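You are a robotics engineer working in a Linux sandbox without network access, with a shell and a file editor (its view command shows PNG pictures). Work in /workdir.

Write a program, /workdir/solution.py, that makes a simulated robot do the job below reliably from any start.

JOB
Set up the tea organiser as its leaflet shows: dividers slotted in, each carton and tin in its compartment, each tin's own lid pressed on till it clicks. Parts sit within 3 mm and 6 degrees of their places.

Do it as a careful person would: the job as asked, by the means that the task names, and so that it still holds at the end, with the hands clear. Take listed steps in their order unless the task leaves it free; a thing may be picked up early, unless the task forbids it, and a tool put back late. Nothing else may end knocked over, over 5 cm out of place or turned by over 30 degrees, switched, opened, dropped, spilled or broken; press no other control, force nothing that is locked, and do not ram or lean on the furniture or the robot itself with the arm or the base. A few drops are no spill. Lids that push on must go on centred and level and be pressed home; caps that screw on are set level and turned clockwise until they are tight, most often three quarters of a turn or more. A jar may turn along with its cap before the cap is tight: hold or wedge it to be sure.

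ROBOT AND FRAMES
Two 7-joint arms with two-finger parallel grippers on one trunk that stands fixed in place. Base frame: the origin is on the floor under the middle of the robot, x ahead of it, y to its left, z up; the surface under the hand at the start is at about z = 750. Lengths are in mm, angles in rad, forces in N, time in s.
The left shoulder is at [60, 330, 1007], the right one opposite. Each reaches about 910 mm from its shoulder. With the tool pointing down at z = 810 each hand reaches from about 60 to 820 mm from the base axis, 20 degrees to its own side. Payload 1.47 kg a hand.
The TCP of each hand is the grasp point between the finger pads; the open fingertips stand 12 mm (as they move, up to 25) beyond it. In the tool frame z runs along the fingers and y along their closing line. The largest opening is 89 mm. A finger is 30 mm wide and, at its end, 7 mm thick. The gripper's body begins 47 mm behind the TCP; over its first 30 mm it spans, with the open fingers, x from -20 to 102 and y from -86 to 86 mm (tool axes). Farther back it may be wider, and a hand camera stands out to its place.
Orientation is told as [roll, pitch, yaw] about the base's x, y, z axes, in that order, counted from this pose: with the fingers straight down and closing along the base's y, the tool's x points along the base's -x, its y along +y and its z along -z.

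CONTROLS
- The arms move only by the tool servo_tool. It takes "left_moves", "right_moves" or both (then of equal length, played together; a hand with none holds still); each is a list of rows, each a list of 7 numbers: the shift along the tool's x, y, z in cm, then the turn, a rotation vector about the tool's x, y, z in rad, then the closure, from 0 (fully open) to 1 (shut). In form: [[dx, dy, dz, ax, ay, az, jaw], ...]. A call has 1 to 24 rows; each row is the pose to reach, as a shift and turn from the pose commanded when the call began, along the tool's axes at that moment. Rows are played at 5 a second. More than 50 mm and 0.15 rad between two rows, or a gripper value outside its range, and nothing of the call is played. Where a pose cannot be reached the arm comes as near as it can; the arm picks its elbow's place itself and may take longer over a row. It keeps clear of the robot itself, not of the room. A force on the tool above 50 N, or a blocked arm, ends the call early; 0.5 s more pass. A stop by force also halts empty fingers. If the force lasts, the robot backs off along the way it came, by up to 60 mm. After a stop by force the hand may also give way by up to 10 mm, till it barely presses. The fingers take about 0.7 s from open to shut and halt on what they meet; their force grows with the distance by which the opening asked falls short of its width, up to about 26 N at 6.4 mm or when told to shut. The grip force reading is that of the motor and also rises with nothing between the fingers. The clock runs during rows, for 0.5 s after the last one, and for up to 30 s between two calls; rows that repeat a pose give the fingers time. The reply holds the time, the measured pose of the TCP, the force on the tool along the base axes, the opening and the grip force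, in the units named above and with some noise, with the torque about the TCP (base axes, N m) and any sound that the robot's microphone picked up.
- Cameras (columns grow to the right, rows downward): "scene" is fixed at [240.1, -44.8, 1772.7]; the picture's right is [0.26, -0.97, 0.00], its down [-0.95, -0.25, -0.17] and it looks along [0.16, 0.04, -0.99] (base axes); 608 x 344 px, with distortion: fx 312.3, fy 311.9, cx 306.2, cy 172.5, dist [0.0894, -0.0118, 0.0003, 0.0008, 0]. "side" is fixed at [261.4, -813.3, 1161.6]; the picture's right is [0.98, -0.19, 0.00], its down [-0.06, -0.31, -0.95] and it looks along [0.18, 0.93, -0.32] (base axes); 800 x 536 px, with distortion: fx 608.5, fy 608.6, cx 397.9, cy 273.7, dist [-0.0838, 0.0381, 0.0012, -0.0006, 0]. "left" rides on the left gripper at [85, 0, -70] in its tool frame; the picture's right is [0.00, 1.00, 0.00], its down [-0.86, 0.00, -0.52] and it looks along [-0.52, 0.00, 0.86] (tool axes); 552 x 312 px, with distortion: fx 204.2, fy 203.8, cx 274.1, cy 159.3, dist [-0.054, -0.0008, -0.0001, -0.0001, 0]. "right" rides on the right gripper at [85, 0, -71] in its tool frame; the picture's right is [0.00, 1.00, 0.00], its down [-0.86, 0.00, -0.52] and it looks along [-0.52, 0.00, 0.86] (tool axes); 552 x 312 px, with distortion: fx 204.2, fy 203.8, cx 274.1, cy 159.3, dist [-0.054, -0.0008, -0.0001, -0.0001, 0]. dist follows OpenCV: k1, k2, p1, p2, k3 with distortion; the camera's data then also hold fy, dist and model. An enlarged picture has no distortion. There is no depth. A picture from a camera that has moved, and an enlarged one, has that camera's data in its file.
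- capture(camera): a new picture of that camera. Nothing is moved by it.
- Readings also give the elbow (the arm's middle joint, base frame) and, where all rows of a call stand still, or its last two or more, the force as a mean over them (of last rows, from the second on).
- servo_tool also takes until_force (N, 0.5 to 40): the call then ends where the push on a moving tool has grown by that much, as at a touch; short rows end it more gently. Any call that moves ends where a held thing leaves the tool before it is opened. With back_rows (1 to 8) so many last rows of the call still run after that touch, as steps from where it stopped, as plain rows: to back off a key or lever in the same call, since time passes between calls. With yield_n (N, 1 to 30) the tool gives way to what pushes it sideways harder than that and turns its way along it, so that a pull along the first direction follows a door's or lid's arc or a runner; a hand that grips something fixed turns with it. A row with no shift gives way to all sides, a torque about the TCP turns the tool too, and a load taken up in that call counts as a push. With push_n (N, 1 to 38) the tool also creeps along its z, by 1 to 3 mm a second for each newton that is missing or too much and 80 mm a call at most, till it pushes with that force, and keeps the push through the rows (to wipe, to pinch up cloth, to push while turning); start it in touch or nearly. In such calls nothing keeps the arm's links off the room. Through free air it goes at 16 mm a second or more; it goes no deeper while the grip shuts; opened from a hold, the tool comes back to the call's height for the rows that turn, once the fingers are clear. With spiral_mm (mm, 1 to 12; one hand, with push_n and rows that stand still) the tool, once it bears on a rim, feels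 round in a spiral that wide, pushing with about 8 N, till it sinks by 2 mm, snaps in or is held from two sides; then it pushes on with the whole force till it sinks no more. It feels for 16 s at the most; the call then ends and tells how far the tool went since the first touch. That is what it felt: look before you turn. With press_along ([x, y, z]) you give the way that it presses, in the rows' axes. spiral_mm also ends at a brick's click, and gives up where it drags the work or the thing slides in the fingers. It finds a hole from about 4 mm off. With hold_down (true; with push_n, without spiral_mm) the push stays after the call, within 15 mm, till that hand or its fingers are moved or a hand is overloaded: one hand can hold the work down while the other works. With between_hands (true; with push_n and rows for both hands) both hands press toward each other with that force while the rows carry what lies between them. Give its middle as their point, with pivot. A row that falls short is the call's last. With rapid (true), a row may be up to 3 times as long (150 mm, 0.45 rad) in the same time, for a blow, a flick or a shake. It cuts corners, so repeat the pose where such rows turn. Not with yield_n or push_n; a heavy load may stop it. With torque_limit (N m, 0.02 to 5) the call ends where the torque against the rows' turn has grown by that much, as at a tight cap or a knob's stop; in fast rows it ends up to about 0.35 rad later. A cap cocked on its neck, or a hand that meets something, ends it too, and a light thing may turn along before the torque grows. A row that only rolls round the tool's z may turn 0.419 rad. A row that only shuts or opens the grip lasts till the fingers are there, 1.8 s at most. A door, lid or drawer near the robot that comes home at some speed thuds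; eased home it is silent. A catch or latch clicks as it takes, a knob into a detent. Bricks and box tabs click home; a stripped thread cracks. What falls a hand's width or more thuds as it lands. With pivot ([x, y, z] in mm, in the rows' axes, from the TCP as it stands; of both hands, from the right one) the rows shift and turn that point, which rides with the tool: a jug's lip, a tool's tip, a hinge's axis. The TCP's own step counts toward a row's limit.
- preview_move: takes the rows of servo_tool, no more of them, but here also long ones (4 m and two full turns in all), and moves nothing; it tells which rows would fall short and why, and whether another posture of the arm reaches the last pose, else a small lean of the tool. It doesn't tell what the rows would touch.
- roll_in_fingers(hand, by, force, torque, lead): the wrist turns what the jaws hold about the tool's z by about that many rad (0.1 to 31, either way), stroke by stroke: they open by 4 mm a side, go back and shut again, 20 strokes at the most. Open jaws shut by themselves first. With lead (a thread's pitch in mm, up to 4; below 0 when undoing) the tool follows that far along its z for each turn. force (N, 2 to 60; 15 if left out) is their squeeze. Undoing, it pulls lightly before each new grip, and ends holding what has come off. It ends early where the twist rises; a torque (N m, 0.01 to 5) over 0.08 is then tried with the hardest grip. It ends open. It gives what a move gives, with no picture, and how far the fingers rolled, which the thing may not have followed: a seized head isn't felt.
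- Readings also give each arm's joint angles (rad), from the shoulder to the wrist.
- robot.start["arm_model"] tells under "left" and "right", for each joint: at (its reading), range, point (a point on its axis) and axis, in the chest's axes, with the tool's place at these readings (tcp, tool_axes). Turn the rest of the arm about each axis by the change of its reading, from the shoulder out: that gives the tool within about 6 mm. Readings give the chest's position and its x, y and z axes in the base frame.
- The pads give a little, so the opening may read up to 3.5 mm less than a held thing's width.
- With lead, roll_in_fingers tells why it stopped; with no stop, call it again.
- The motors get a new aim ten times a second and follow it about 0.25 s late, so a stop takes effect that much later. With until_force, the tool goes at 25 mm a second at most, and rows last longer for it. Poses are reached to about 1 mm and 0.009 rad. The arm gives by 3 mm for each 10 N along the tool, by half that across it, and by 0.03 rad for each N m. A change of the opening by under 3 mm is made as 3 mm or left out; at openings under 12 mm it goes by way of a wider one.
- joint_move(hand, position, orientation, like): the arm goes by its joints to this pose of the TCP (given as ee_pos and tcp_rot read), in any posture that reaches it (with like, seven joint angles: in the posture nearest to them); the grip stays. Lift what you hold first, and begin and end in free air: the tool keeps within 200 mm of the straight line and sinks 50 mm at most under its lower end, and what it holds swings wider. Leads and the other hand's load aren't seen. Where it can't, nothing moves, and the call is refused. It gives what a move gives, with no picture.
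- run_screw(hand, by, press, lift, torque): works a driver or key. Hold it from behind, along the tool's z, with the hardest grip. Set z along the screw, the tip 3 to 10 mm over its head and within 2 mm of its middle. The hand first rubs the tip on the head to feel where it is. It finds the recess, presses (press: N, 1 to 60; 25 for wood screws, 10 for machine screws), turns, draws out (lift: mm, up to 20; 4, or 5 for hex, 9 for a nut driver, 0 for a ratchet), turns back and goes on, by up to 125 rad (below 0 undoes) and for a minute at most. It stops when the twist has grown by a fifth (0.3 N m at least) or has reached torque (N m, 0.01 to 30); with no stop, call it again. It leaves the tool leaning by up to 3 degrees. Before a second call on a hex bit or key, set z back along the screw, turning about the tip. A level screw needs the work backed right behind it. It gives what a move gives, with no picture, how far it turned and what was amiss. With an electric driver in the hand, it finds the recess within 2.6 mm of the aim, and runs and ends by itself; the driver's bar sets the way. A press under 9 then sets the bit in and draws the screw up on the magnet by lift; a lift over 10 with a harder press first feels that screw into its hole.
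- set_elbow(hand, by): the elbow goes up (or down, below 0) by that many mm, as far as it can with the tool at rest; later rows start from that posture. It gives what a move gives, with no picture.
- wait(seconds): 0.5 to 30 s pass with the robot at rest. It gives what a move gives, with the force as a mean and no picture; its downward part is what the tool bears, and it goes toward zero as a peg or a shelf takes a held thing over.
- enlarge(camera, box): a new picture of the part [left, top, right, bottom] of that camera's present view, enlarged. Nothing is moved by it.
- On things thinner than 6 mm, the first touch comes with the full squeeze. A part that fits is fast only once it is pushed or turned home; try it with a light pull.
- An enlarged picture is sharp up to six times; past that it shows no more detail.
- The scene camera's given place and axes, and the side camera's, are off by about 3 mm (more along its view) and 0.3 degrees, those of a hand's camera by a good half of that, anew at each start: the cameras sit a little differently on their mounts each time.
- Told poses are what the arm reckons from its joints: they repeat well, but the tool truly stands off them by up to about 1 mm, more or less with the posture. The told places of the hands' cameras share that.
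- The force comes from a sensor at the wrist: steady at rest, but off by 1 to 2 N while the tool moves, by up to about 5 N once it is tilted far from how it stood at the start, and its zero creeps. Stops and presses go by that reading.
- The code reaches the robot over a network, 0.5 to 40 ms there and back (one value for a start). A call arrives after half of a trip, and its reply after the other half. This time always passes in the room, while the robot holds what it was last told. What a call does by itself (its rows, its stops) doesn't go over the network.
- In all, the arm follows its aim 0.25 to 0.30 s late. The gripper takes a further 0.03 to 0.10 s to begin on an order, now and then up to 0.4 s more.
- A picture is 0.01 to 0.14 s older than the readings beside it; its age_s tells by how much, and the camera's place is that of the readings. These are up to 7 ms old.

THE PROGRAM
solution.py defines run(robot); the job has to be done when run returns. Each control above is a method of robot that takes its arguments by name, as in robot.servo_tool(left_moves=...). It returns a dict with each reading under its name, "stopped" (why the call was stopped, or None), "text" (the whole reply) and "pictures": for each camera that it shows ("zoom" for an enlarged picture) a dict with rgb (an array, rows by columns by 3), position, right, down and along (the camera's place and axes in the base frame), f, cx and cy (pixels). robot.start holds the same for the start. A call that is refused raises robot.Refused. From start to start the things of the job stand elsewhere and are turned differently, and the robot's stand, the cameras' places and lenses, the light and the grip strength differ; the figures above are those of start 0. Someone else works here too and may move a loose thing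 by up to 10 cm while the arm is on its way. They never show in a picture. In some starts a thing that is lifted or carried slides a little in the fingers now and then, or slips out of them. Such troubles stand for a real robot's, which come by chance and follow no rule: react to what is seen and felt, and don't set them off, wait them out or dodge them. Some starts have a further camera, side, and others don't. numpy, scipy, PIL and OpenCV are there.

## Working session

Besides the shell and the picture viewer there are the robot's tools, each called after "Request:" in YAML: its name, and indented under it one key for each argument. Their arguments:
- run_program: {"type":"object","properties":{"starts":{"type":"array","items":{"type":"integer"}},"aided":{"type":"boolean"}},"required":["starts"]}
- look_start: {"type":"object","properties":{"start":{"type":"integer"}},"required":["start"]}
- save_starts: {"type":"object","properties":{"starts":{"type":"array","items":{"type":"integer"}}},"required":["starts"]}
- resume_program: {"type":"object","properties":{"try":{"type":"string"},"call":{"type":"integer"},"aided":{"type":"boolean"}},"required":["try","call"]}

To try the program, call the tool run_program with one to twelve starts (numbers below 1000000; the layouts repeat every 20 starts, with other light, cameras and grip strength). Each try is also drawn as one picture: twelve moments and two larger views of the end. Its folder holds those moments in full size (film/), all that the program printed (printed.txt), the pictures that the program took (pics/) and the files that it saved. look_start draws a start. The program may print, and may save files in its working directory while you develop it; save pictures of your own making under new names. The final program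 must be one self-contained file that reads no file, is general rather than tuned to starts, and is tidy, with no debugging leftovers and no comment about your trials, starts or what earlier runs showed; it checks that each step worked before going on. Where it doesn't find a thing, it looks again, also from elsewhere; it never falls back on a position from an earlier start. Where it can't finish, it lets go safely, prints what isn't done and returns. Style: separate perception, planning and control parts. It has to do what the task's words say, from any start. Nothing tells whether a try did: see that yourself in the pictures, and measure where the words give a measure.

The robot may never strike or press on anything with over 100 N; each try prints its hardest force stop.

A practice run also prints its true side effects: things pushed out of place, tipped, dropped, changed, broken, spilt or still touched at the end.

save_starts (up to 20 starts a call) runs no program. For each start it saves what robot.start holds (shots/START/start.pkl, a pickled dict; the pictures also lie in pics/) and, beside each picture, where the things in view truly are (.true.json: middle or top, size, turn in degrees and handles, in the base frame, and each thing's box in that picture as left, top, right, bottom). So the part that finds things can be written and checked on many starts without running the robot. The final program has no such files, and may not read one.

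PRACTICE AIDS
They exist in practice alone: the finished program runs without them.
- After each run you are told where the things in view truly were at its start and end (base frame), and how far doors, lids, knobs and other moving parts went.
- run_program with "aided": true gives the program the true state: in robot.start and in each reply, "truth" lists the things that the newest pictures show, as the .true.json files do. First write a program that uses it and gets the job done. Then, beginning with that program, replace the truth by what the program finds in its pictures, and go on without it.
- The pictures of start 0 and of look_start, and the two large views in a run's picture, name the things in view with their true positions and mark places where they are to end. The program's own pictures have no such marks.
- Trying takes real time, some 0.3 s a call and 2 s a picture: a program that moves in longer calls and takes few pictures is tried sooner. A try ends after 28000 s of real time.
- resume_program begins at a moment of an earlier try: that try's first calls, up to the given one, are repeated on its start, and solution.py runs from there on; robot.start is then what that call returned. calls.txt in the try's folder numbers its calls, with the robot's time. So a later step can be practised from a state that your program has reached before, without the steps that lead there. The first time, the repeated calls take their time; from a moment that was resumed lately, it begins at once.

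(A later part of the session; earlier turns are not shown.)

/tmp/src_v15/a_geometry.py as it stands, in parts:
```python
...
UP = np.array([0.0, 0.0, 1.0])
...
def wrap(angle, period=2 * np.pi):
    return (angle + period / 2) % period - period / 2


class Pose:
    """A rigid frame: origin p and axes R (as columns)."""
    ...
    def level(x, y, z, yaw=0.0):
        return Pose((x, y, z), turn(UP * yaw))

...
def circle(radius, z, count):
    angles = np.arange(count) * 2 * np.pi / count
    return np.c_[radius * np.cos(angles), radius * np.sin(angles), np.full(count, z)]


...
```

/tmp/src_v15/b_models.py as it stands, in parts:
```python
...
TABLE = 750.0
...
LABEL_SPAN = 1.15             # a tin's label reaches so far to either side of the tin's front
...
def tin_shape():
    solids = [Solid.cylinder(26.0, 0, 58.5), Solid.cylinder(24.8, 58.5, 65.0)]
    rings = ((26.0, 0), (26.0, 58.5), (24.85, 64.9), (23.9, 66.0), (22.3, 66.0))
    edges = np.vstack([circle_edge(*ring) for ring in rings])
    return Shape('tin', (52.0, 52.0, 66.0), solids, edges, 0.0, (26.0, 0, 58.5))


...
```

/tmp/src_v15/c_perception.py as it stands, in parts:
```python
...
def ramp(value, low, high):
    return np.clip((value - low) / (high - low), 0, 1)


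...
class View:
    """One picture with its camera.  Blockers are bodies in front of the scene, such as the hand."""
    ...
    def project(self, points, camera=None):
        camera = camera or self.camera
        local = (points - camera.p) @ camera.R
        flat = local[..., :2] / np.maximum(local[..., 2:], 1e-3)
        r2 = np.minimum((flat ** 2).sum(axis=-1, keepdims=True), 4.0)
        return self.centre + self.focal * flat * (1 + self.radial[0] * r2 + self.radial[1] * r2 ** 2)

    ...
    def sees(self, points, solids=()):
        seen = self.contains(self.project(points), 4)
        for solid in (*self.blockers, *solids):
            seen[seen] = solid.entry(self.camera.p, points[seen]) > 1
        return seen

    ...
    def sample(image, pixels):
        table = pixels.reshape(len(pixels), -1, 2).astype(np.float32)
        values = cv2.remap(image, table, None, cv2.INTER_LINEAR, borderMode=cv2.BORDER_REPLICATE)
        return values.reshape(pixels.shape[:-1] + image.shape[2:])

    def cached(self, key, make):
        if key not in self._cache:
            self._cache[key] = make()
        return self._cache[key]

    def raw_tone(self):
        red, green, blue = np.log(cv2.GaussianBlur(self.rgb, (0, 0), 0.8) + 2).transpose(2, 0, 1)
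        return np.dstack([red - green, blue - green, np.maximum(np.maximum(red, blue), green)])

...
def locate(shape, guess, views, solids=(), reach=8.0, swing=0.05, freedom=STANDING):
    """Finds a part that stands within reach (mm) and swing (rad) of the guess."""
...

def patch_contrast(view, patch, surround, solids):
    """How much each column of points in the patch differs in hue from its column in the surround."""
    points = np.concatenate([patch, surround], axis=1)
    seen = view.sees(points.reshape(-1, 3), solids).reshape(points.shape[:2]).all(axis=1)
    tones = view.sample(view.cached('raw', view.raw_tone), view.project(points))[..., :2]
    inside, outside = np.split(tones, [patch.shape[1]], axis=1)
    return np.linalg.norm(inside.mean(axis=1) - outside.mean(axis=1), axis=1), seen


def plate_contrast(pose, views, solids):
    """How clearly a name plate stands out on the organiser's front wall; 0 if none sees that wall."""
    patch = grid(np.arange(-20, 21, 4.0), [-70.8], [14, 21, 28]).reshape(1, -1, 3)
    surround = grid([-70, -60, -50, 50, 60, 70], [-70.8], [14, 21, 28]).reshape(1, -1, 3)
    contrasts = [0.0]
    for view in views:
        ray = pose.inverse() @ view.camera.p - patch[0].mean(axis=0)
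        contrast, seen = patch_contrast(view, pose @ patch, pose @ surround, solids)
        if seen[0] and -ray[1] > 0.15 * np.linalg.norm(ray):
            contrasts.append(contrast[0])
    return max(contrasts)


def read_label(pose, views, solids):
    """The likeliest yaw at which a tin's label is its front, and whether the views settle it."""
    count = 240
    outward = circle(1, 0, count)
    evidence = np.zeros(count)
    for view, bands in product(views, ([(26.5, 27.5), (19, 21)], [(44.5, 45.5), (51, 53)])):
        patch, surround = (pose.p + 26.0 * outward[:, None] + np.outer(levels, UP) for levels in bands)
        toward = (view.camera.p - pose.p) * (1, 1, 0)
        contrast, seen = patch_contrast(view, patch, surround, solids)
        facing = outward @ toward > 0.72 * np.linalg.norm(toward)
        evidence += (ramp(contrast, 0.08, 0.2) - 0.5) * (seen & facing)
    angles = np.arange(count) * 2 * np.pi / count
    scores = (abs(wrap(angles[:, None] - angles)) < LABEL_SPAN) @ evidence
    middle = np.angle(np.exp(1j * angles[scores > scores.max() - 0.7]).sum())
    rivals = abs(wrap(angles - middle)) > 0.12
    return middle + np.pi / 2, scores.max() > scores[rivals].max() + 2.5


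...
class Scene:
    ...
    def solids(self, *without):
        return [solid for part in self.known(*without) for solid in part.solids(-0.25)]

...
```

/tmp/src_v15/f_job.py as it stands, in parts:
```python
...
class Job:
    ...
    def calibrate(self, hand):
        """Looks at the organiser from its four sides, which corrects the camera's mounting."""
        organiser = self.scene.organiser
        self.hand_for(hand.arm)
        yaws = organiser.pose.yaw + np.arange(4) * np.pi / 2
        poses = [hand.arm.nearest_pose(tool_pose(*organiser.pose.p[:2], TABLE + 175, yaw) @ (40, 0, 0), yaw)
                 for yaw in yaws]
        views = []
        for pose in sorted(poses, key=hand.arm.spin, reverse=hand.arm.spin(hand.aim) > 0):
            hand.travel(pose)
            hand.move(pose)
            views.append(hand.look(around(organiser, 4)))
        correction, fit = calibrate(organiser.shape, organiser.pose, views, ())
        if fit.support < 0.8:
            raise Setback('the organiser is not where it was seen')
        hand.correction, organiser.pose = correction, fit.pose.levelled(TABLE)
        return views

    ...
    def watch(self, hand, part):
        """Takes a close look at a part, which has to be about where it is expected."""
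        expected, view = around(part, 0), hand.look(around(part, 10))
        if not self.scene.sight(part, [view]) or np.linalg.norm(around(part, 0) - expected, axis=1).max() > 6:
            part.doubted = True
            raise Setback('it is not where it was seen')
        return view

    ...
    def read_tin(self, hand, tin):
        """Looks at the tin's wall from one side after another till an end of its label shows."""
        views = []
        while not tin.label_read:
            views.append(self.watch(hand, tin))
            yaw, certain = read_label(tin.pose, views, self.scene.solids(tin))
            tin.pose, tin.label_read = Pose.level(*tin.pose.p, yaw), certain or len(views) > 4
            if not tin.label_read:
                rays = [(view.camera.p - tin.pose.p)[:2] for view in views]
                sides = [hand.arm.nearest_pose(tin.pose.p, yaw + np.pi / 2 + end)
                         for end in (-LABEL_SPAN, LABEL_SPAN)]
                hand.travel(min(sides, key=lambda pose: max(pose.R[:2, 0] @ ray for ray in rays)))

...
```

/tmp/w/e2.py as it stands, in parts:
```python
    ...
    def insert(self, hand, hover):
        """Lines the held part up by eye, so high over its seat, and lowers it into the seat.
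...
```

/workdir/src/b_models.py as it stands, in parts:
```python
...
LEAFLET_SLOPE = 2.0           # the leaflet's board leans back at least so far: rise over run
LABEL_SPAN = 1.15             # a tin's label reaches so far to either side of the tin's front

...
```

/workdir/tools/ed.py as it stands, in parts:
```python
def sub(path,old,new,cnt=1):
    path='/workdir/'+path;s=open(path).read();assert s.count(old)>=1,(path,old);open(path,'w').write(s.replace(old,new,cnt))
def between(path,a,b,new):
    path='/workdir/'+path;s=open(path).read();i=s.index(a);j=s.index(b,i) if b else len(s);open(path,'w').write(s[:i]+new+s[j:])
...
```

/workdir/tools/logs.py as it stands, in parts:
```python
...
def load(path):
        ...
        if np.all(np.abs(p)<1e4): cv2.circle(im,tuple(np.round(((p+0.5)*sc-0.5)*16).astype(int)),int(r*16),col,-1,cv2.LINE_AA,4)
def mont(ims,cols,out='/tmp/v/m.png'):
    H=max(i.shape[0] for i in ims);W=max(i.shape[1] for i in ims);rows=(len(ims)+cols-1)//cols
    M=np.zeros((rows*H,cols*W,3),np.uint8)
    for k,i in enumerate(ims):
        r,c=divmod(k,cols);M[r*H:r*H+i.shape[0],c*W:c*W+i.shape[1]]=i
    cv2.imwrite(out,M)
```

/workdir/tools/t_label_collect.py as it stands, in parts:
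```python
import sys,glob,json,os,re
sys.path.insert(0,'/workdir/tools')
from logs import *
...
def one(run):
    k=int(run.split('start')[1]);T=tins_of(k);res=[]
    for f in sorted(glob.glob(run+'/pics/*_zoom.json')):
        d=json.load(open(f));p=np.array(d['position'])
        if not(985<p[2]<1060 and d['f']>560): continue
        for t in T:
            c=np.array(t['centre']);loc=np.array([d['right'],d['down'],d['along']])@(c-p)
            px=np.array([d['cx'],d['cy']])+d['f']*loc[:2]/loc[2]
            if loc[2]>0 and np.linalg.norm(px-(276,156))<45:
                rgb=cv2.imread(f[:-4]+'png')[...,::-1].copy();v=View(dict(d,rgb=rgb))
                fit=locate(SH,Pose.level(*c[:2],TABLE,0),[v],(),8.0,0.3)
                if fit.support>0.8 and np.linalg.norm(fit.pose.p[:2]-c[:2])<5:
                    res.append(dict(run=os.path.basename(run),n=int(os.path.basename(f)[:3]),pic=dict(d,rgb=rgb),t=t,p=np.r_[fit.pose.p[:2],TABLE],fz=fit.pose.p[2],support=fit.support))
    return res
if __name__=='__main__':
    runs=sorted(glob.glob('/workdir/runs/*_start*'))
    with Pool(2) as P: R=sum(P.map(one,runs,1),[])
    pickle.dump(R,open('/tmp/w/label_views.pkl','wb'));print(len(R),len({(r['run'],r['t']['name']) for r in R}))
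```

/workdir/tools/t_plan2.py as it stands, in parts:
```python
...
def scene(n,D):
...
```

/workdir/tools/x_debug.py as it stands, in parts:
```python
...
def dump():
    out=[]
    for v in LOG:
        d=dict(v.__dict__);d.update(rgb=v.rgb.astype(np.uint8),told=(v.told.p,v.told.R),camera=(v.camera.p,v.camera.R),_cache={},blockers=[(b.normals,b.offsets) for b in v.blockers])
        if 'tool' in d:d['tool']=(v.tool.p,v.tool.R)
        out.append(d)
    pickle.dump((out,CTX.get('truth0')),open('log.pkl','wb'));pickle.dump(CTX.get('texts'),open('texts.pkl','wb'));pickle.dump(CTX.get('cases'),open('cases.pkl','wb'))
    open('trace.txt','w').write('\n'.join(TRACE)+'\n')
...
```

```bash
cd /workdir && cat > /tmp/w/lab.py <<'EOF'
import sys
sys.path.insert(0,'/workdir/tools')
from logs import *
from collections import defaultdict
R=pickle.load(open('/tmp/w/label_views.pkl','rb'))
G=defaultdict(list)
for r in R: G[r['run'],r['t']['name']].append(r)
# keep the first run of near-consecutive pictures
for k,g in G.items():
    out=[g[0]]
    for r in g[1:]:
        if r['n']-out[-1]['n']<=5: out.append(r)
        else: break
    G[k]=out
def view(r):
    if 'v' not in r: r['v']=View(r['pic'])
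    return r['v']
def unwrap(r,levels=np.arange(60,-0.1,-0.5),count=240):
    v=view(r);toward=(v.camera.p-r['p'])*(1,1,0);a0=np.arctan2(toward[1],toward[0])
    ang=a0+np.linspace(-1.2,1.2,120);out=np.c_[np.cos(ang),np.sin(ang),0*ang]
    pts=r['p']+26*out[None]+levels[:,None,None]*UP
    return v.sample(v.rgb,v.project(pts)),ang
def show(rs,cols=10,sc=1.15,out='/tmp/v/m.png'):
    ims=[]
    for r in rs:
        im,ang=unwrap(r);im=np.ascontiguousarray(np.clip(im*1.3,0,255).astype(np.uint8)[...,::-1])
        mid=np.radians(r['t']['yaw'])-np.pi/2
        for e in(-LABEL_SPAN,LABEL_SPAN):
            d=wrap(mid+e-ang[0]-1.2)+1.2
            if 0<d<2.4: cv2.line(im,(int(d/2.4*119),108),(int(d/2.4*119),120),(0,255,255),1)
        im=cv2.resize(im,None,fx=sc,fy=sc,interpolation=cv2.INTER_CUBIC);cv2.putText(im,r['run'][:3]+'/'+r['run'].split('start')[1]+' %d'%r['n'],(2,int(100*sc)),0,0.36,(255,255,255),1);ims.append(im)
    while len(ims)%cols: ims.append(0*ims[0])
    cv2.imwrite(out,np.vstack([np.hstack(ims[i:i+cols]) for i in range(0,len(ims),cols)]))
if __name__=='__main__':
    print(Counter(len(g) for g in G.values()))
    rows=[]
    for k,g in G.items():
        vs=[];
        for r in g:
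            vs.append(view(r));yaw,sure=read_label(Pose(r['p']),vs,())
            if sure: break
        e=np.degrees(wrap(yaw-np.radians(r['t']['yaw'])));rows.append((k,len(vs),len(g),sure,e))
    for r in rows:
        if (r[3] and abs(r[4])>3) or r[2]>=4: print(r[0],r[1:4],'%.1f'%r[4])
    E=np.array([r[4] for r in rows if r[3]]);print(len(rows),len(E),E.mean(),E.std())
    show([r for k,g in G.items() if len(g)>=4 for r in g][:60])
EOF
python3 /tmp/w/lab.py
```

```text
Counter({2: 118, 3: 108, 4: 83, 1: 21, 5: 13, 6: 2})
('018_start5', 'red tea tin') (3, 4, np.True_) -1.3
('018_start5', 'blue tea tin') (4, 5, np.True_) 1.0
('018_start6', 'green tea tin') (4, 5, np.True_) 1.5
('018_start6', 'red tea tin') (3, 4, np.True_) 1.0
('018_start7', 'green tea tin') (4, 5, np.True_) -1.5
('018_start7', 'red tea tin') (3, 4, np.True_) 0.7
('018_start7', 'blue tea tin') (3, 4, np.True_) -2.0
('022_start11', 'red tea tin') (5, 5, np.True_) 2.5
('022_start11', 'blue tea tin') (2, 4, np.True_) -37.2
('022_start13', 'red tea tin') (4, 4, np.False_) -9.7
('022_start15', 'green tea tin') (3, 4, np.True_) -2.3
('022_start16', 'green tea tin') (4, 4, np.True_) -42.8
('022_start16', 'red tea tin') (4, 5, np.True_) 1.0
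('022_start17', 'green tea tin') (4, 5, np.True_) 1.5
('022_start19', 'green tea tin') (4, 4, np.False_) -36.3
('022_start19', 'red tea tin') (4, 5, np.True_) -1.3
('023_start12', 'blue tea tin') (4, 4, np.True_) 0.8
('023_start18', 'green tea tin') (3, 3, np.True_) -24.2
('023_start9', 'green tea tin') (3, 3, np.True_) 6.2
('023_start9', 'blue tea tin') (4, 4, np.True_) -5.7
('026_start2', 'blue tea tin') (3, 4, np.True_) 1.0
('027_start0', 'red tea tin') (3, 4, np.True_) 2.0
('027_start4', 'red tea tin') (3, 4, np.True_) 1.0
('027_start4', 'blue tea tin') (3, 4, np.True_) 1.0
('027_start5', 'blue tea tin') (3, 4, np.True_) 0.2
('028_start23', 'green tea tin') (3, 4, np.True_) -1.5
('028_start27', 'green tea tin') (3, 4, np.True_) 75.4
('028_start30', 'green tea tin') (3, 4, np.True_) 1.2
('028_start31', 'red tea tin') (4, 4, np.True_) -2.0
('028_start31', 'blue tea tin') (2, 2, np.True_) 114.2
('028_start33', 'blue tea tin') (3, 4, np.True_) -172.5
('029_start22', 'blue tea tin') (3, 4, np.True_) 1.7
('029_start31', 'red tea tin') (4, 4, np.True_) -2.0
('029_start31', 'blue tea tin') (2, 4, np.True_) -1.2
('029_start37', 'green tea tin') (3, 4, np.True_) 0.0
('029_start47', 'green tea tin') (3, 4, np.True_) 0.8
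('030_start24', 'red tea tin') (4, 4, np.True_) -2.8
('030_start24', 'blue tea tin') (3, 4, np.True_) 1.7
('030_start29', 'blue tea tin') (3, 5, np.True_) 6.3
('030_start30', 'green tea tin') (3, 4, np.True_) 1.2
('032_start34', 'green tea tin') (4, 4, np.True_) -3.5
('032_start36', 'red tea tin') (4, 4, np.False_) -107.0
('032_start38', 'blue tea tin') (1, 4, np.True_) 1.0
('033_start35', 'green tea tin') (4, 4, np.False_) 4.5
('033_start35', 'blue tea tin') (5, 5, np.True_) 48.2
('033_start39', 'red tea tin') (3, 4, np.True_) -1.3
('033_start40', 'red tea tin') (3, 4, np.True_) 2.0
('034_start12', 'blue tea tin') (4, 4, np.True_) 0.8
('034_start39', 'red tea tin') (3, 4, np.True_) 1.7
('034_start42', 'blue tea tin') (3, 4, np.True_) 1.0
('035_start3', 'green tea tin') (3, 4, np.True_) 0.8
('035_start8', 'red tea tin') (3, 4, np.True_) -2.0
('036_start44', 'red tea tin') (4, 4, np.True_) -22.2
('036_start44', 'blue tea tin') (3, 4, np.True_) 1.0
('036_start45', 'blue tea tin') (4, 5, np.True_) -1.2
('037_start46', 'green tea tin') (3, 4, np.True_) -1.5
('037_start48', 'red tea tin') (3, 4, np.True_) 1.0
('037_start48', 'blue tea tin') (3, 4, np.True_) 1.2
('038_start50', 'red tea tin') (3, 4, np.True_) -2.0
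('038_start51', 'red tea tin') (3, 4, np.True_) 1.8
('038_start52', 'blue tea tin') (3, 4, np.True_) 3.0
('038_start54', 'green tea tin') (3, 4, np.True_) -2.0
('038_start55', 'green tea tin') (3, 4, np.True_) -2.3
('039_start61', 'green tea tin') (1, 2, np.True_) 3.3
('040_start61', 'green tea tin') (3, 4, np.True_) 0.3
('040_start61', 'blue tea tin') (4, 4, np.True_) -25.7
('040_start62', 'green tea tin') (3, 4, np.True_) 2.0
('040_start62', 'blue tea tin') (4, 4, np.False_) 46.0
('041_start63', 'green tea tin') (5, 6, np.True_) -1.5
('041_start64', 'blue tea tin') (5, 5, np.True_) 10.7
('041_start65', 'green tea tin') (4, 4, np.False_) 107.5
('041_start65', 'red tea tin') (4, 4, np.False_) -13.0
('041_start65', 'blue tea tin') (6, 6, np.False_) -14.8
('041_start67', 'green tea tin') (3, 4, np.True_) -2.3
('042_start69', 'green tea tin') (3, 4, np.True_) -2.0
('042_start69', 'blue tea tin') (3, 4, np.True_) 0.3
('042_start73', 'green tea tin') (2, 2, np.True_) -42.7
('042_start73', 'red tea tin') (3, 4, np.True_) -1.5
('042_start74', 'red tea tin') (1, 1, np.True_) -3.3
('043_start70', 'green tea tin') (3, 4, np.True_) -1.8
('045_start77', 'red tea tin') (4, 4, np.True_) -1.0
('045_start78', 'green tea tin') (2, 4, np.True_) 4.3
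('045_start78', 'red tea tin') (3, 4, np.True_) -0.5
('045_start79', 'green tea tin') (4, 4, np.True_) -25.8
('045_start79', 'blue tea tin') (4, 4, np.True_) 109.0
('046_start81', 'green tea tin') (3, 4, np.True_) -3.5
('046_start81', 'blue tea tin') (3, 4, np.True_) -1.0
('046_start84', 'red tea tin') (4, 4, np.True_) 0.2
('046_start85', 'blue tea tin') (5, 5, np.False_) 25.8
('058_start101', 'blue tea tin') (4, 4, np.True_) 108.5
('058_start102', 'red tea tin') (3, 4, np.True_) 1.2
('058_start102', 'blue tea tin') (3, 4, np.True_) 1.7
('058_start103', 'green tea tin') (3, 4, np.True_) -2.3
('058_start104', 'red tea tin') (3, 4, np.True_) 1.0
('058_start104', 'blue tea tin') (3, 4, np.True_) 0.2
('059_start105', 'blue tea tin') (3, 4, np.True_) 0.2
('059_start108', 'blue tea tin') (5, 5, np.True_) -0.3
('059_start109', 'green tea tin') (4, 4, np.True_) 2.5
('059_start109', 'blue tea tin') (2, 3, np.True_) 157.0
('061_start111', 'red tea tin') (3, 4, np.True_) -2.0
('061_start113', 'red tea tin') (3, 4, np.True_) -0.8
('061_start115', 'red tea tin') (3, 4, np.True_) -1.2
('062_start119', 'green tea tin') (4, 4, np.False_) -2.5
('062_start119', 'red tea tin') (3, 4, np.True_) -2.0
('062_start122', 'red tea tin') (3, 4, np.True_) 0.5
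345 280 0.8281258609914716 19.56406874895262
```

View /tmp/v/m.png

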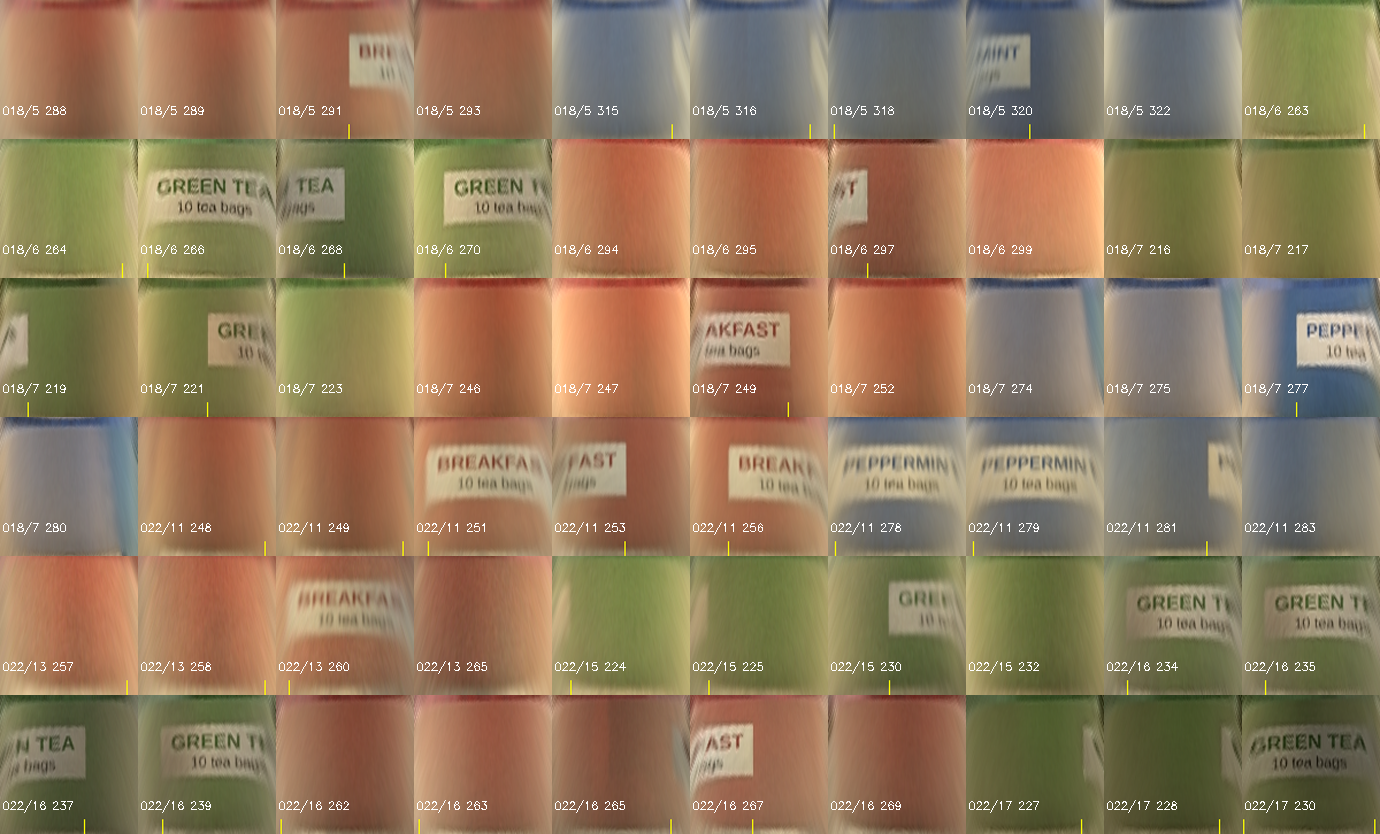

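```bash
cd /workdir && cat > /tmp/w/lab2.py <<'EOF'
import sys;sys.path.insert(0,'/tmp/w')
from lab import *
g=[r for r in R if r['run']=='062_start120' and 'blue' in r['t']['name']]
for r in g: print(r['n'],r['p'],round(r['fz'],1),round(r['support'],2))
# all five views, whatever their support
import json
t=g[0]['t'];SH=tin_shape();rs=[]
for n in (369,371,373,376,378):
    f='/workdir/runs/062_start120/pics/%d_zoom.'%n;d=json.load(open(f+'json'));d['rgb']=cv2.imread(f+'png')[...,::-1].copy();v=View(d)
    fit=locate(SH,Pose.level(*t['centre'][:2],TABLE,0),[v],(),8.0,0.3);print(n,fit.pose.p,fit.support)
    r=dict(run='062_start120',n=n,pic=d,t=t,p=np.r_[fit.pose.p[:2],TABLE]);rs.append(r)
    outward=circle(1,0,240);toward=(v.camera.p-r['p'])*(1,1,0);facing=outward@toward>0.72*np.linalg.norm(toward)
    for bands in ([(26.5,27.5),(19,21)],[(44.5,45.5),(51,53)]):
        patch,surround=(r['p']+26*outward[:,None]+np.outer(l,UP) for l in bands)
        c,seen=patch_contrast(v,patch,surround,());a=wrap(np.arange(240)*2*np.pi/240-np.arctan2(toward[1],toward[0]));o=np.argsort(a);o=o[facing[o]]
        print('   ',c[o][::4].round(2))
show(rs,5,2.2)
EOF
python3 /tmp/w/lab2.py
```

```text
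369 [ 543.451 -196.813  750.   ] 751.9 0.94
373 [ 539.683 -200.453  750.   ] 750.3 0.86
378 [ 543.64 -198.66  750.  ] 750.2 0.87
369 [ 543.451 -196.813  751.858] 0.9439655172413793
    [0.01 0.02 0.02 0.02 0.02 0.01 0.02 0.01 0.01 0.02 0.01 0.01 0.02 0.01 0.01]
    [0.   0.01 0.   0.01 0.   0.01 0.01 0.01 0.01 0.01 0.01 0.02 0.01 0.02 0.01]
371 [ 538.985 -197.     750.566] 0.7748917748917749
    [0.02 0.09 0.13 0.15 0.15 0.17 0.19 0.2  0.19 0.17 0.18 0.17 0.13 0.12 0.09]
    [0.02 0.16 0.23 0.24 0.26 0.26 0.28 0.26 0.25 0.23 0.2  0.17 0.16 0.13 0.12]
373 [ 539.683 -200.453  750.312] 0.8577586206896551
    [0.07 0.09 0.1  0.1  0.11 0.13 0.14 0.14 0.02 0.02 0.03 0.02 0.01 0.02 0.02]
    [0.09 0.1  0.11 0.12 0.14 0.11 0.16 0.17 0.01 0.   0.01 0.02 0.02 0.01 0.02]
376 [ 538.971 -198.61   750.161] 0.6551724137931034
    [0.08 0.1  0.13 0.15 0.18 0.18 0.18 0.18 0.17 0.16 0.14 0.13 0.1  0.08 0.06]
    [0.14 0.17 0.18 0.19 0.2  0.2  0.2  0.2  0.18 0.16 0.14 0.11 0.1  0.1  0.1 ]
378 [ 543.64  -198.66   750.157] 0.8744588744588745
    [0.01 0.02 0.01 0.02 0.02 0.02 0.02 0.03 0.02 0.01 0.01 0.01 0.02 0.02 0.01]
    [0.01 0.01 0.01 0.01 0.01 0.   0.01 0.   0.01 0.01 0.   0.01 0.   0.   0.01]
```

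View /tmp/v/m.png

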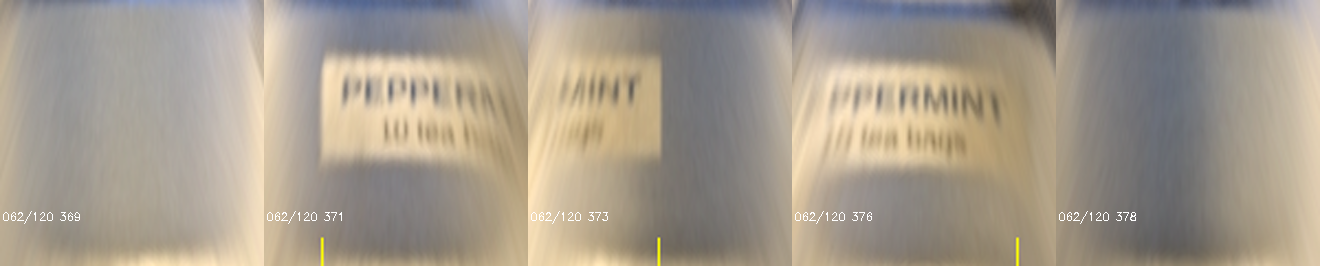

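```bash
cd /workdir && sed -i 's/fit.support>0.8 and/fit.support>0.55 and/' tools/t_label_collect.py && python3 tools/t_label_collect.py && cat > /tmp/w/lab3.py <<'EOF'
import sys;sys.path.insert(0,'/tmp/w')
from lab import *
outward=circle(1,0,240);ang=np.arange(240)*2*np.pi/240
F=defaultdict(list)
rng=np.random.default_rng(0)
for noise in (0,0.4):
  F=defaultdict(list)
  for k,g in G.items():
    for r in g:
        v=View(r['pic']);tone=v.raw_tone();p=r['p']+np.r_[rng.normal(0,noise,2),0];toward=(v.camera.p-p)*(1,1,0);facing=outward@toward>0.72*np.linalg.norm(toward)
        S=lambda l:v.sample(tone,v.project(p+26*outward[:,None]+np.outer(l,UP))).mean(1)
        lo=S((26.5,27.5))-S((19,21));hi=S((44.5,45.5))-S((51,53))
        lo2=S((27,28))-S((19,21));hi2=S((43.5,44.5))-S((50,52))
        d=abs(wrap(ang-np.radians(r['t']['yaw'])+np.pi/2));cls=np.where(d<LABEL_SPAN-0.06,1,np.where(d>LABEL_SPAN+0.06,0,-1))
        n=lambda x:np.linalg.norm(x,axis=1)
        for name,c in dict(lo_hue=n(lo[:,:2]),hi_hue=n(hi[:,:2]),lo_all=n(lo),hi_all=n(hi),lo2_all=n(lo2),hi2_all=n(hi2),both=np.sqrt(np.maximum(0,(lo*hi).sum(1))),both_hue=np.sqrt(np.maximum(0,(lo*hi)[:,:2].sum(1)))).items():
            for q in(0,1): F[name,q].append(c[facing&(cls==q)])
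  print('noise',noise)
  for name in sorted({k[0] for k in F}):
    a,b=(np.concatenate(F[name,q]) for q in(0,1));ths=np.arange(0.02,0.3,0.005);err=[((a>t).mean()+(b<t).mean())/2 for t in ths]
    print('%-9s'%name,'wall',np.percentile(a,[50,90,99,99.9]).round(3),'label',np.percentile(b,[0.1,1,10,50]).round(3),'best',ths[np.argmin(err)].round(3),np.min(err).round(4))
EOF
python3 /tmp/w/lab3.py
```

```text
1111 349
noise 0
both      wall [0.    0.017 0.034 0.051] label [0.    0.065 0.166 0.341] best 0.05 0.0041
both_hue  wall [0.    0.013 0.029 0.046] label [0.044 0.073 0.129 0.231] best 0.05 0.0011
hi2_all   wall [0.02  0.039 0.064 0.086] label [0.053 0.09  0.193 0.373] best 0.075 0.0035
hi_all    wall [0.02  0.042 0.08  0.118] label [0.045 0.075 0.161 0.346] best 0.08 0.0111
hi_hue    wall [0.015 0.034 0.069 0.101] label [0.038 0.064 0.129 0.241] best 0.07 0.0114
lo2_all   wall [0.028 0.048 0.069 0.092] label [0.071 0.108 0.199 0.359] best 0.085 0.0024
lo_all    wall [0.026 0.046 0.068 0.088] label [0.071 0.106 0.193 0.353] best 0.085 0.0025
lo_hue    wall [0.019 0.034 0.052 0.073] label [0.044 0.074 0.131 0.227] best 0.06 0.004
noise 0.4
both      wall [0.    0.017 0.037 0.064] label [0.    0.    0.098 0.287] best 0.045 0.02
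both_hue  wall [0.    0.013 0.029 0.048] label [0.    0.    0.089 0.199] best 0.035 0.0127
hi2_all   wall [0.021 0.045 0.116 0.233] label [0.023 0.051 0.122 0.315] best 0.07 0.0255
hi_all    wall [0.022 0.053 0.161 0.285] label [0.03  0.057 0.113 0.299] best 0.08 0.0387
hi_hue    wall [0.016 0.043 0.131 0.225] label [0.012 0.037 0.096 0.211] best 0.065 0.0397
lo2_all   wall [0.028 0.048 0.071 0.093] label [0.02  0.055 0.137 0.31 ] best 0.075 0.0143
lo_all    wall [0.027 0.046 0.069 0.091] label [0.016 0.045 0.127 0.296] best 0.07 0.0181
lo_hue    wall [0.019 0.034 0.052 0.075] label [0.006 0.028 0.089 0.195] best 0.05 0.0225
```

```bash
cd /workdir && cat > /tmp/w/lab4.py <<'EOF'
import sys;sys.path.insert(0,'/tmp/w')
from lab import *
outward=circle(1,0,240);ang=np.arange(240)*2*np.pi/240
WIN=(abs(wrap(ang[:,None]-ang))<LABEL_SPAN)
LV=np.arange(15,56,0.5)
def feats(noise,seed):
    rng=np.random.default_rng(seed);out={}
    for k,g in G.items():
        out[k]=[]
        for r in g:
            v=View(r['pic']);tone=r.get('tone')
            tone=v.raw_tone();p=r['p']+np.r_[rng.normal(0,noise,2),0];toward=(v.camera.p-p)*(1,1,0);f=outward@toward/np.linalg.norm(toward)
            m=f>0.6;out[k].append((np.where(m)[0],f[m],v.sample(tone,v.project(p+26*outward[m][:,None]+np.outer(LV,UP)))))
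    return out
def ev(F,bands,ch,lo,hi,face=0.72,margin=2.5,verbose=False):
    E=[];n=[];uns=0;bad=[]
    for k,seq in F.items():
        e=np.zeros(240)
        for i,(idx,f,T) in enumerate(seq):
            for a,b in bands:
                S=lambda l:T[:,np.searchsorted(LV,l)].mean(1)
                c=np.linalg.norm((S(a)-S(b))[:,:ch],axis=1);e[idx]+=(ramp(c,lo,hi)-0.5)*(f>face)
            sc=WIN@e;mid=np.angle(np.exp(1j*ang[sc>sc.max()-0.7]).sum());sure=sc.max()>sc[abs(wrap(ang-mid))>0.12].max()+margin
            if sure: break
        err=np.degrees(wrap(mid+np.pi/2-np.radians(G[k][0]['t']['yaw'])))
        if sure:
            E.append(err);n.append(i+1)
            if abs(err)>3.5: bad.append((k[0],k[1][:3],i+1,round(err,1)))
        else: uns+=1
    E=np.array(E);ok=abs(E)<6
    return 'sure %d unsure %d >6: %d >3.5: %d mean %.2f sd %.2f views %.2f'%(len(E),uns,(~ok).sum(),len(bad),E[ok].mean(),E[ok].std(),np.mean(n))+(' '+str(bad) if verbose else '')
OLD=([(26.5,27.5),(19,21)],[(44.5,45.5),(51,53)]);NEW=([(27,28),(19,21)],[(43.5,44.5),(50,52)])
if __name__=='__main__':
  FF={n:feats(n,1) for n in(0,0.3,0.6)};pickle.dump(FF,open('/tmp/w/labF.pkl','wb'))
  for n,F in FF.items():
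    print('noise',n)
    print(' old',ev(F,OLD,2,0.08,0.2))
    for ch,lo,hi in((2,0.04,0.1),(2,0.05,0.12),(3,0.04,0.12),(3,0.05,0.13),(3,0.05,0.15),(3,0.06,0.16),(3,0.08,0.2)):
        print(' ',ch,lo,hi,ev(F,NEW,ch,lo,hi,verbose=n==0 and ch==3 and hi==0.13))
EOF
python3 /tmp/w/lab4.py
```

```text
noise 0
 old sure 329 unsure 20 >6: 4 >3.5: 8 mean 0.07 sd 1.37 views 2.16
  2 0.04 0.1 sure 345 unsure 4 >6: 0 >3.5: 4 mean 0.07 sd 1.96 views 2.01
  2 0.05 0.12 sure 345 unsure 4 >6: 0 >3.5: 4 mean 0.09 sd 1.76 views 2.01
  3 0.04 0.12 sure 345 unsure 4 >6: 0 >3.5: 9 mean 0.06 sd 2.03 views 2.00
  3 0.05 0.13 sure 345 unsure 4 >6: 0 >3.5: 7 mean 0.06 sd 1.92 views 2.00 [('022_start13', 'gre', 1, np.float64(3.7)), ('028_start33', 'red', 1, np.float64(3.7)), ('029_start47', 'blu', 2, np.float64(-3.5)), ('039_start60', 'gre', 1, np.float64(-3.8)), ('039_start61', 'gre', 1, np.float64(4.0)), ('046_start83', 'blu', 1, np.float64(-3.5)), ('058_start103', 'blu', 1, np.float64(-3.5))]
  3 0.05 0.15 sure 345 unsure 4 >6: 0 >3.5: 6 mean 0.05 sd 1.83 views 2.01
  3 0.06 0.16 sure 345 unsure 4 >6: 1 >3.5: 5 mean 0.02 sd 1.72 views 2.01
  3 0.08 0.2 sure 345 unsure 4 >6: 2 >3.5: 3 mean 0.05 sd 1.56 views 2.03
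noise 0.3
 old sure 302 unsure 47 >6: 6 >3.5: 11 mean 0.09 sd 1.46 views 2.23
  2 0.04 0.1 sure 342 unsure 7 >6: 0 >3.5: 7 mean 0.15 sd 1.98 views 2.03
  2 0.05 0.12 sure 343 unsure 6 >6: 2 >3.5: 7 mean 0.15 sd 1.80 views 2.02
  3 0.04 0.12 sure 343 unsure 6 >6: 0 >3.5: 9 mean 0.12 sd 2.03 views 2.02
  3 0.05 0.13 sure 342 unsure 7 >6: 0 >3.5: 7 mean 0.10 sd 1.93 views 2.02
  3 0.05 0.15 sure 342 unsure 7 >6: 0 >3.5: 5 mean 0.11 sd 1.85 views 2.03
  3 0.06 0.16 sure 342 unsure 7 >6: 1 >3.5: 5 mean 0.08 sd 1.80 views 2.03
  3 0.08 0.2 sure 341 unsure 8 >6: 4 >3.5: 7 mean 0.10 sd 1.64 views 2.02
noise 0.6
 old sure 255 unsure 94 >6: 20 >3.5: 29 mean 0.10 sd 1.86 views 2.31
  2 0.04 0.1 sure 326 unsure 23 >6: 2 >3.5: 35 mean 0.21 sd 2.14 views 2.07
  2 0.05 0.12 sure 317 unsure 32 >6: 5 >3.5: 26 mean 0.20 sd 2.00 views 2.11
  3 0.04 0.12 sure 332 unsure 17 >6: 0 >3.5: 29 mean 0.17 sd 2.16 views 2.05
  3 0.05 0.13 sure 327 unsure 22 >6: 1 >3.5: 26 mean 0.15 sd 2.07 views 2.04
  3 0.05 0.15 sure 324 unsure 25 >6: 2 >3.5: 22 mean 0.13 sd 2.00 views 2.05
  3 0.06 0.16 sure 320 unsure 29 >6: 4 >3.5: 20 mean 0.12 sd 1.91 views 2.08
  3 0.08 0.2 sure 313 unsure 36 >6: 9 >3.5: 21 mean 0.13 sd 1.82 views 2.12
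```

```bash
cd /workdir && cat > /tmp/w/lab5.py <<'EOF'
import sys;sys.path.insert(0,'/tmp/w')
import lab4
from lab4 import *
FF=pickle.load(open('/tmp/w/labF.pkl','rb'))
for span in (1.15,1.17,1.19):
  lab4.WIN=(abs(wrap(ang[:,None]-ang))<span);print('span',span,lab4.WIN[0].sum())
  for n,F in FF.items():
    for ch,lo,hi in((2,0.04,0.1),(3,0.04,0.12),(3,0.05,0.13)):
        print('  ',n,ch,lo,hi,ev(F,NEW,ch,lo,hi,verbose=span==1.17 and n==0.3))
EOF
python3 /tmp/w/lab5.py
```

```text
span 1.15 87
   0 2 0.04 0.1 sure 345 unsure 4 >6: 0 >3.5: 4 mean 0.07 sd 1.96 views 2.01
   0 3 0.04 0.12 sure 345 unsure 4 >6: 0 >3.5: 9 mean 0.06 sd 2.03 views 2.00
   0 3 0.05 0.13 sure 345 unsure 4 >6: 0 >3.5: 7 mean 0.06 sd 1.92 views 2.00
   0.3 2 0.04 0.1 sure 342 unsure 7 >6: 0 >3.5: 7 mean 0.15 sd 1.98 views 2.03
   0.3 3 0.04 0.12 sure 343 unsure 6 >6: 0 >3.5: 9 mean 0.12 sd 2.03 views 2.02
   0.3 3 0.05 0.13 sure 342 unsure 7 >6: 0 >3.5: 7 mean 0.10 sd 1.93 views 2.02
   0.6 2 0.04 0.1 sure 326 unsure 23 >6: 2 >3.5: 35 mean 0.21 sd 2.14 views 2.07
   0.6 3 0.04 0.12 sure 332 unsure 17 >6: 0 >3.5: 29 mean 0.17 sd 2.16 views 2.05
   0.6 3 0.05 0.13 sure 327 unsure 22 >6: 1 >3.5: 26 mean 0.15 sd 2.07 views 2.04
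span 1.17 89
   0 2 0.04 0.1 sure 345 unsure 4 >6: 0 >3.5: 0 mean -0.03 sd 0.86 views 2.00
   0 3 0.04 0.12 sure 345 unsure 4 >6: 0 >3.5: 0 mean -0.04 sd 0.90 views 1.99
   0 3 0.05 0.13 sure 345 unsure 4 >6: 0 >3.5: 0 mean -0.04 sd 0.87 views 2.00
   0.3 2 0.04 0.1 sure 341 unsure 8 >6: 0 >3.5: 0 mean 0.08 sd 1.00 views 2.02 []
   0.3 3 0.04 0.12 sure 343 unsure 6 >6: 0 >3.5: 0 mean 0.03 sd 0.99 views 2.02 []
   0.3 3 0.05 0.13 sure 341 unsure 8 >6: 0 >3.5: 0 mean 0.03 sd 0.98 views 2.02 []
   0.6 2 0.04 0.1 sure 325 unsure 24 >6: 4 >3.5: 9 mean 0.13 sd 1.46 views 2.07
   0.6 3 0.04 0.12 sure 331 unsure 18 >6: 1 >3.5: 5 mean 0.09 sd 1.43 views 2.04
   0.6 3 0.05 0.13 sure 328 unsure 21 >6: 2 >3.5: 8 mean 0.08 sd 1.42 views 2.05
span 1.19 91
   0 2 0.04 0.1 sure 345 unsure 4 >6: 0 >3.5: 1 mean -0.13 sd 1.31 views 2.01
   0 3 0.04 0.12 sure 345 unsure 4 >6: 0 >3.5: 2 mean -0.11 sd 1.26 views 2.00
   0 3 0.05 0.13 sure 345 unsure 4 >6: 0 >3.5: 2 mean -0.13 sd 1.37 views 2.00
   0.3 2 0.04 0.1 sure 341 unsure 8 >6: 0 >3.5: 4 mean -0.01 sd 1.47 views 2.02
   0.3 3 0.04 0.12 sure 342 unsure 7 >6: 0 >3.5: 2 mean -0.04 sd 1.36 views 2.02
   0.3 3 0.05 0.13 sure 341 unsure 8 >6: 0 >3.5: 7 mean -0.06 sd 1.49 views 2.01
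   0.6 2 0.04 0.1 sure 322 unsure 27 >6: 5 >3.5: 25 mean 0.01 sd 1.88 views 2.06
   0.6 3 0.04 0.12 sure 330 unsure 19 >6: 3 >3.5: 23 mean 0.00 sd 1.82 views 2.05
   0.6 3 0.05 0.13 sure 327 unsure 22 >6: 4 >3.5: 24 mean 0.04 sd 1.92 views 2.05
```

```bash
cd /workdir && python3 - <<'EOF'
import sys;sys.path.insert(0,'tools')
from ed import *
sub(B,'LABEL_SPAN = 1.15 ','LABEL_SPAN = 1.17 ')
between(C,'def patch_contrast','def plate_contrast','''def patch_contrast(view, patch, surround, solids):
    """How each column of points in the patch differs in tone from its column in the surround."""
    points = np.concatenate([patch, surround], axis=1)
    seen = view.sees(points.reshape(-1, 3), solids).reshape(points.shape[:2]).all(axis=1)
    tones = view.sample(view.cached('raw', view.raw_tone), view.project(points))
    inside, outside = np.split(tones, [patch.shape[1]], axis=1)
    return inside.mean(axis=1) - outside.mean(axis=1), seen


''')
sub(C,"contrasts.append(contrast[0])","contrasts.append(np.linalg.norm(contrast[0, :2]))")
between(C,'def read_label','    angles = np.arange(count)','''def read_label(sightings, solids):
    """The likeliest yaw at which a tin's label is its front, and whether the sightings settle it.
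    Each sighting is a view, with the place of the tin's foot as that view shows it."""
    count = 240
    outward = circle(1, 0, count)
    evidence = np.zeros(count)
    for (view, foot), bands in product(sightings, ([(27, 28), (19, 21)], [(43.5, 44.5), (50, 52)])):
        patch, surround = (foot + 26.0 * outward[:, None] + np.outer(levels, UP) for levels in bands)
        toward = (view.camera.p - foot) * (1, 1, 0)
        contrast, seen = patch_contrast(view, patch, surround, solids)
        facing = outward @ toward > 0.72 * np.linalg.norm(toward)
        evidence += (ramp(np.linalg.norm(contrast, axis=1), 0.04, 0.12) - 0.5) * (seen & facing)
''')
between(F,'        views = []\n        while not tin.label_read','                sides = [hand.arm','''        sightings = []
        while not tin.label_read:
            view = self.watch(hand, tin)
            sightings.append((view, tin.pose.p))
            yaw, certain = read_label(sightings, self.scene.solids(tin))
            tin.pose, tin.label_read = Pose.level(*tin.pose.p, yaw), certain or len(sightings) > 4
            if not tin.label_read:
                rays = [(view.camera.p - foot)[:2] for view, foot in sightings]
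''')
EOF
python3 tools/build.py; sed -n 178,195p src/f_job.py; grep -n "def refind" -A32 src/c_perception.py; grep -l "read_label" runs/*/trace.txt | wc -l; grep -h -B3 "read_label" runs/*/trace.txt | grep "sight .*tin(.* 756.0|" | head -20;  grep -c "watch .*tin(.* 756.0|" runs/*/trace.txt | grep -v ":0"
```

```text
    def read_tin(self, hand, tin):
        """Looks at the tin's wall from one side after another till an end of its label shows."""
        sightings = []
        while not tin.label_read:
            view = self.watch(hand, tin)
            sightings.append((view, tin.pose.p))
            yaw, certain = read_label(sightings, self.scene.solids(tin))
            tin.pose, tin.label_read = Pose.level(*tin.pose.p, yaw), certain or len(sightings) > 4
            if not tin.label_read:
                rays = [(view.camera.p - foot)[:2] for view, foot in sightings]
                sides = [hand.arm.nearest_pose(tin.pose.p, yaw + np.pi / 2 + end)
                         for end in (-LABEL_SPAN, LABEL_SPAN)]
                hand.travel(min(sides, key=lambda pose: max(pose.R[:2, 0] @ ray for ray in rays)))

    def inspect(self, parts):
        """Looks at the organiser from all round, and at those of the parts that others do not hide."""
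        organiser = self.scene.organiser
774:    def refind(self, part, views, area, least_support=0.52):
775-        """Finds a part that may have been moved, alone or with its holder, or that may have fallen."""
776-        if part.home is None:
777-            return self.follow(part, views, area)
778-        base = part.holder and (part.holder.holder or part.holder)
779-        if base and self.refind(base, views, area) and self.sight(part, views):
780-            return True
781-        self.sight(self.organiser, views)
782-        seat = part.home.pose @ part.place
783-        fit = search_any_way(part, views, area, self, [part.pose, seat])
784-        if fit is None or fit.support < least_support:
785-            return False
786-        part.pose, part.holder, part.label_read = fit.pose, None, False
787-        if part.at_home(2.5 if part.kind in ('divider', 'lid') else 7.0, 0.2):
788-            part.pose = seat if part.kind == 'divider' else fit.pose.levelled(seat.p[2])
789-            part.holder = part.home
790-        return True
791-
792-    def recheck(self, parts, views, area):
793-        """Brings up to date those of the parts that stand on the table in the area."""
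794-        for part in parts:
795-            inside = ((area[0] < part.pose.p[:2]) & (part.pose.p[:2] < area[1])).all()
796-            if inside and part.holder is None and part.upright:
797-                self.follow(part, views, area)
798-
799-    def find_dividers(self, views):
800-        """Tells which of the stand's three slots holds the long divider."""
801-        long, *short = self.of_kind('divider')
802-        slots = [self.stand.pose @ Pose((0, k * STAND_PITCH, STAND_FLOOR)) for k in (-1, 0, 1)]
803-        slots.sort(key=lambda slot: np.linalg.norm(slot.p - self.organiser.pose.p))
804-        supports = [refine(long.shape, slot, views, self.solids(long, *short)).support for slot in slots]
805-        slots.insert(0, slots.pop(int(np.argmax(supports))))
806-        for divider, slot in zip([long, *short], slots):
90
runs/023_start18/trace.txt:2
runs/028_start30/trace.txt:2
runs/029_start22/trace.txt:2
runs/029_start47/trace.txt:4
runs/035_start3/trace.txt:4
runs/035_start8/trace.txt:6
runs/037_start46/trace.txt:2
runs/038_start52/trace.txt:2
runs/040_start58/trace.txt:3
runs/040_start61/trace.txt:2
runs/040_start62/trace.txt:3
runs/041_start65/trace.txt:1
runs/041_start67/trace.txt:1
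runs/041_start68/trace.txt:1
```

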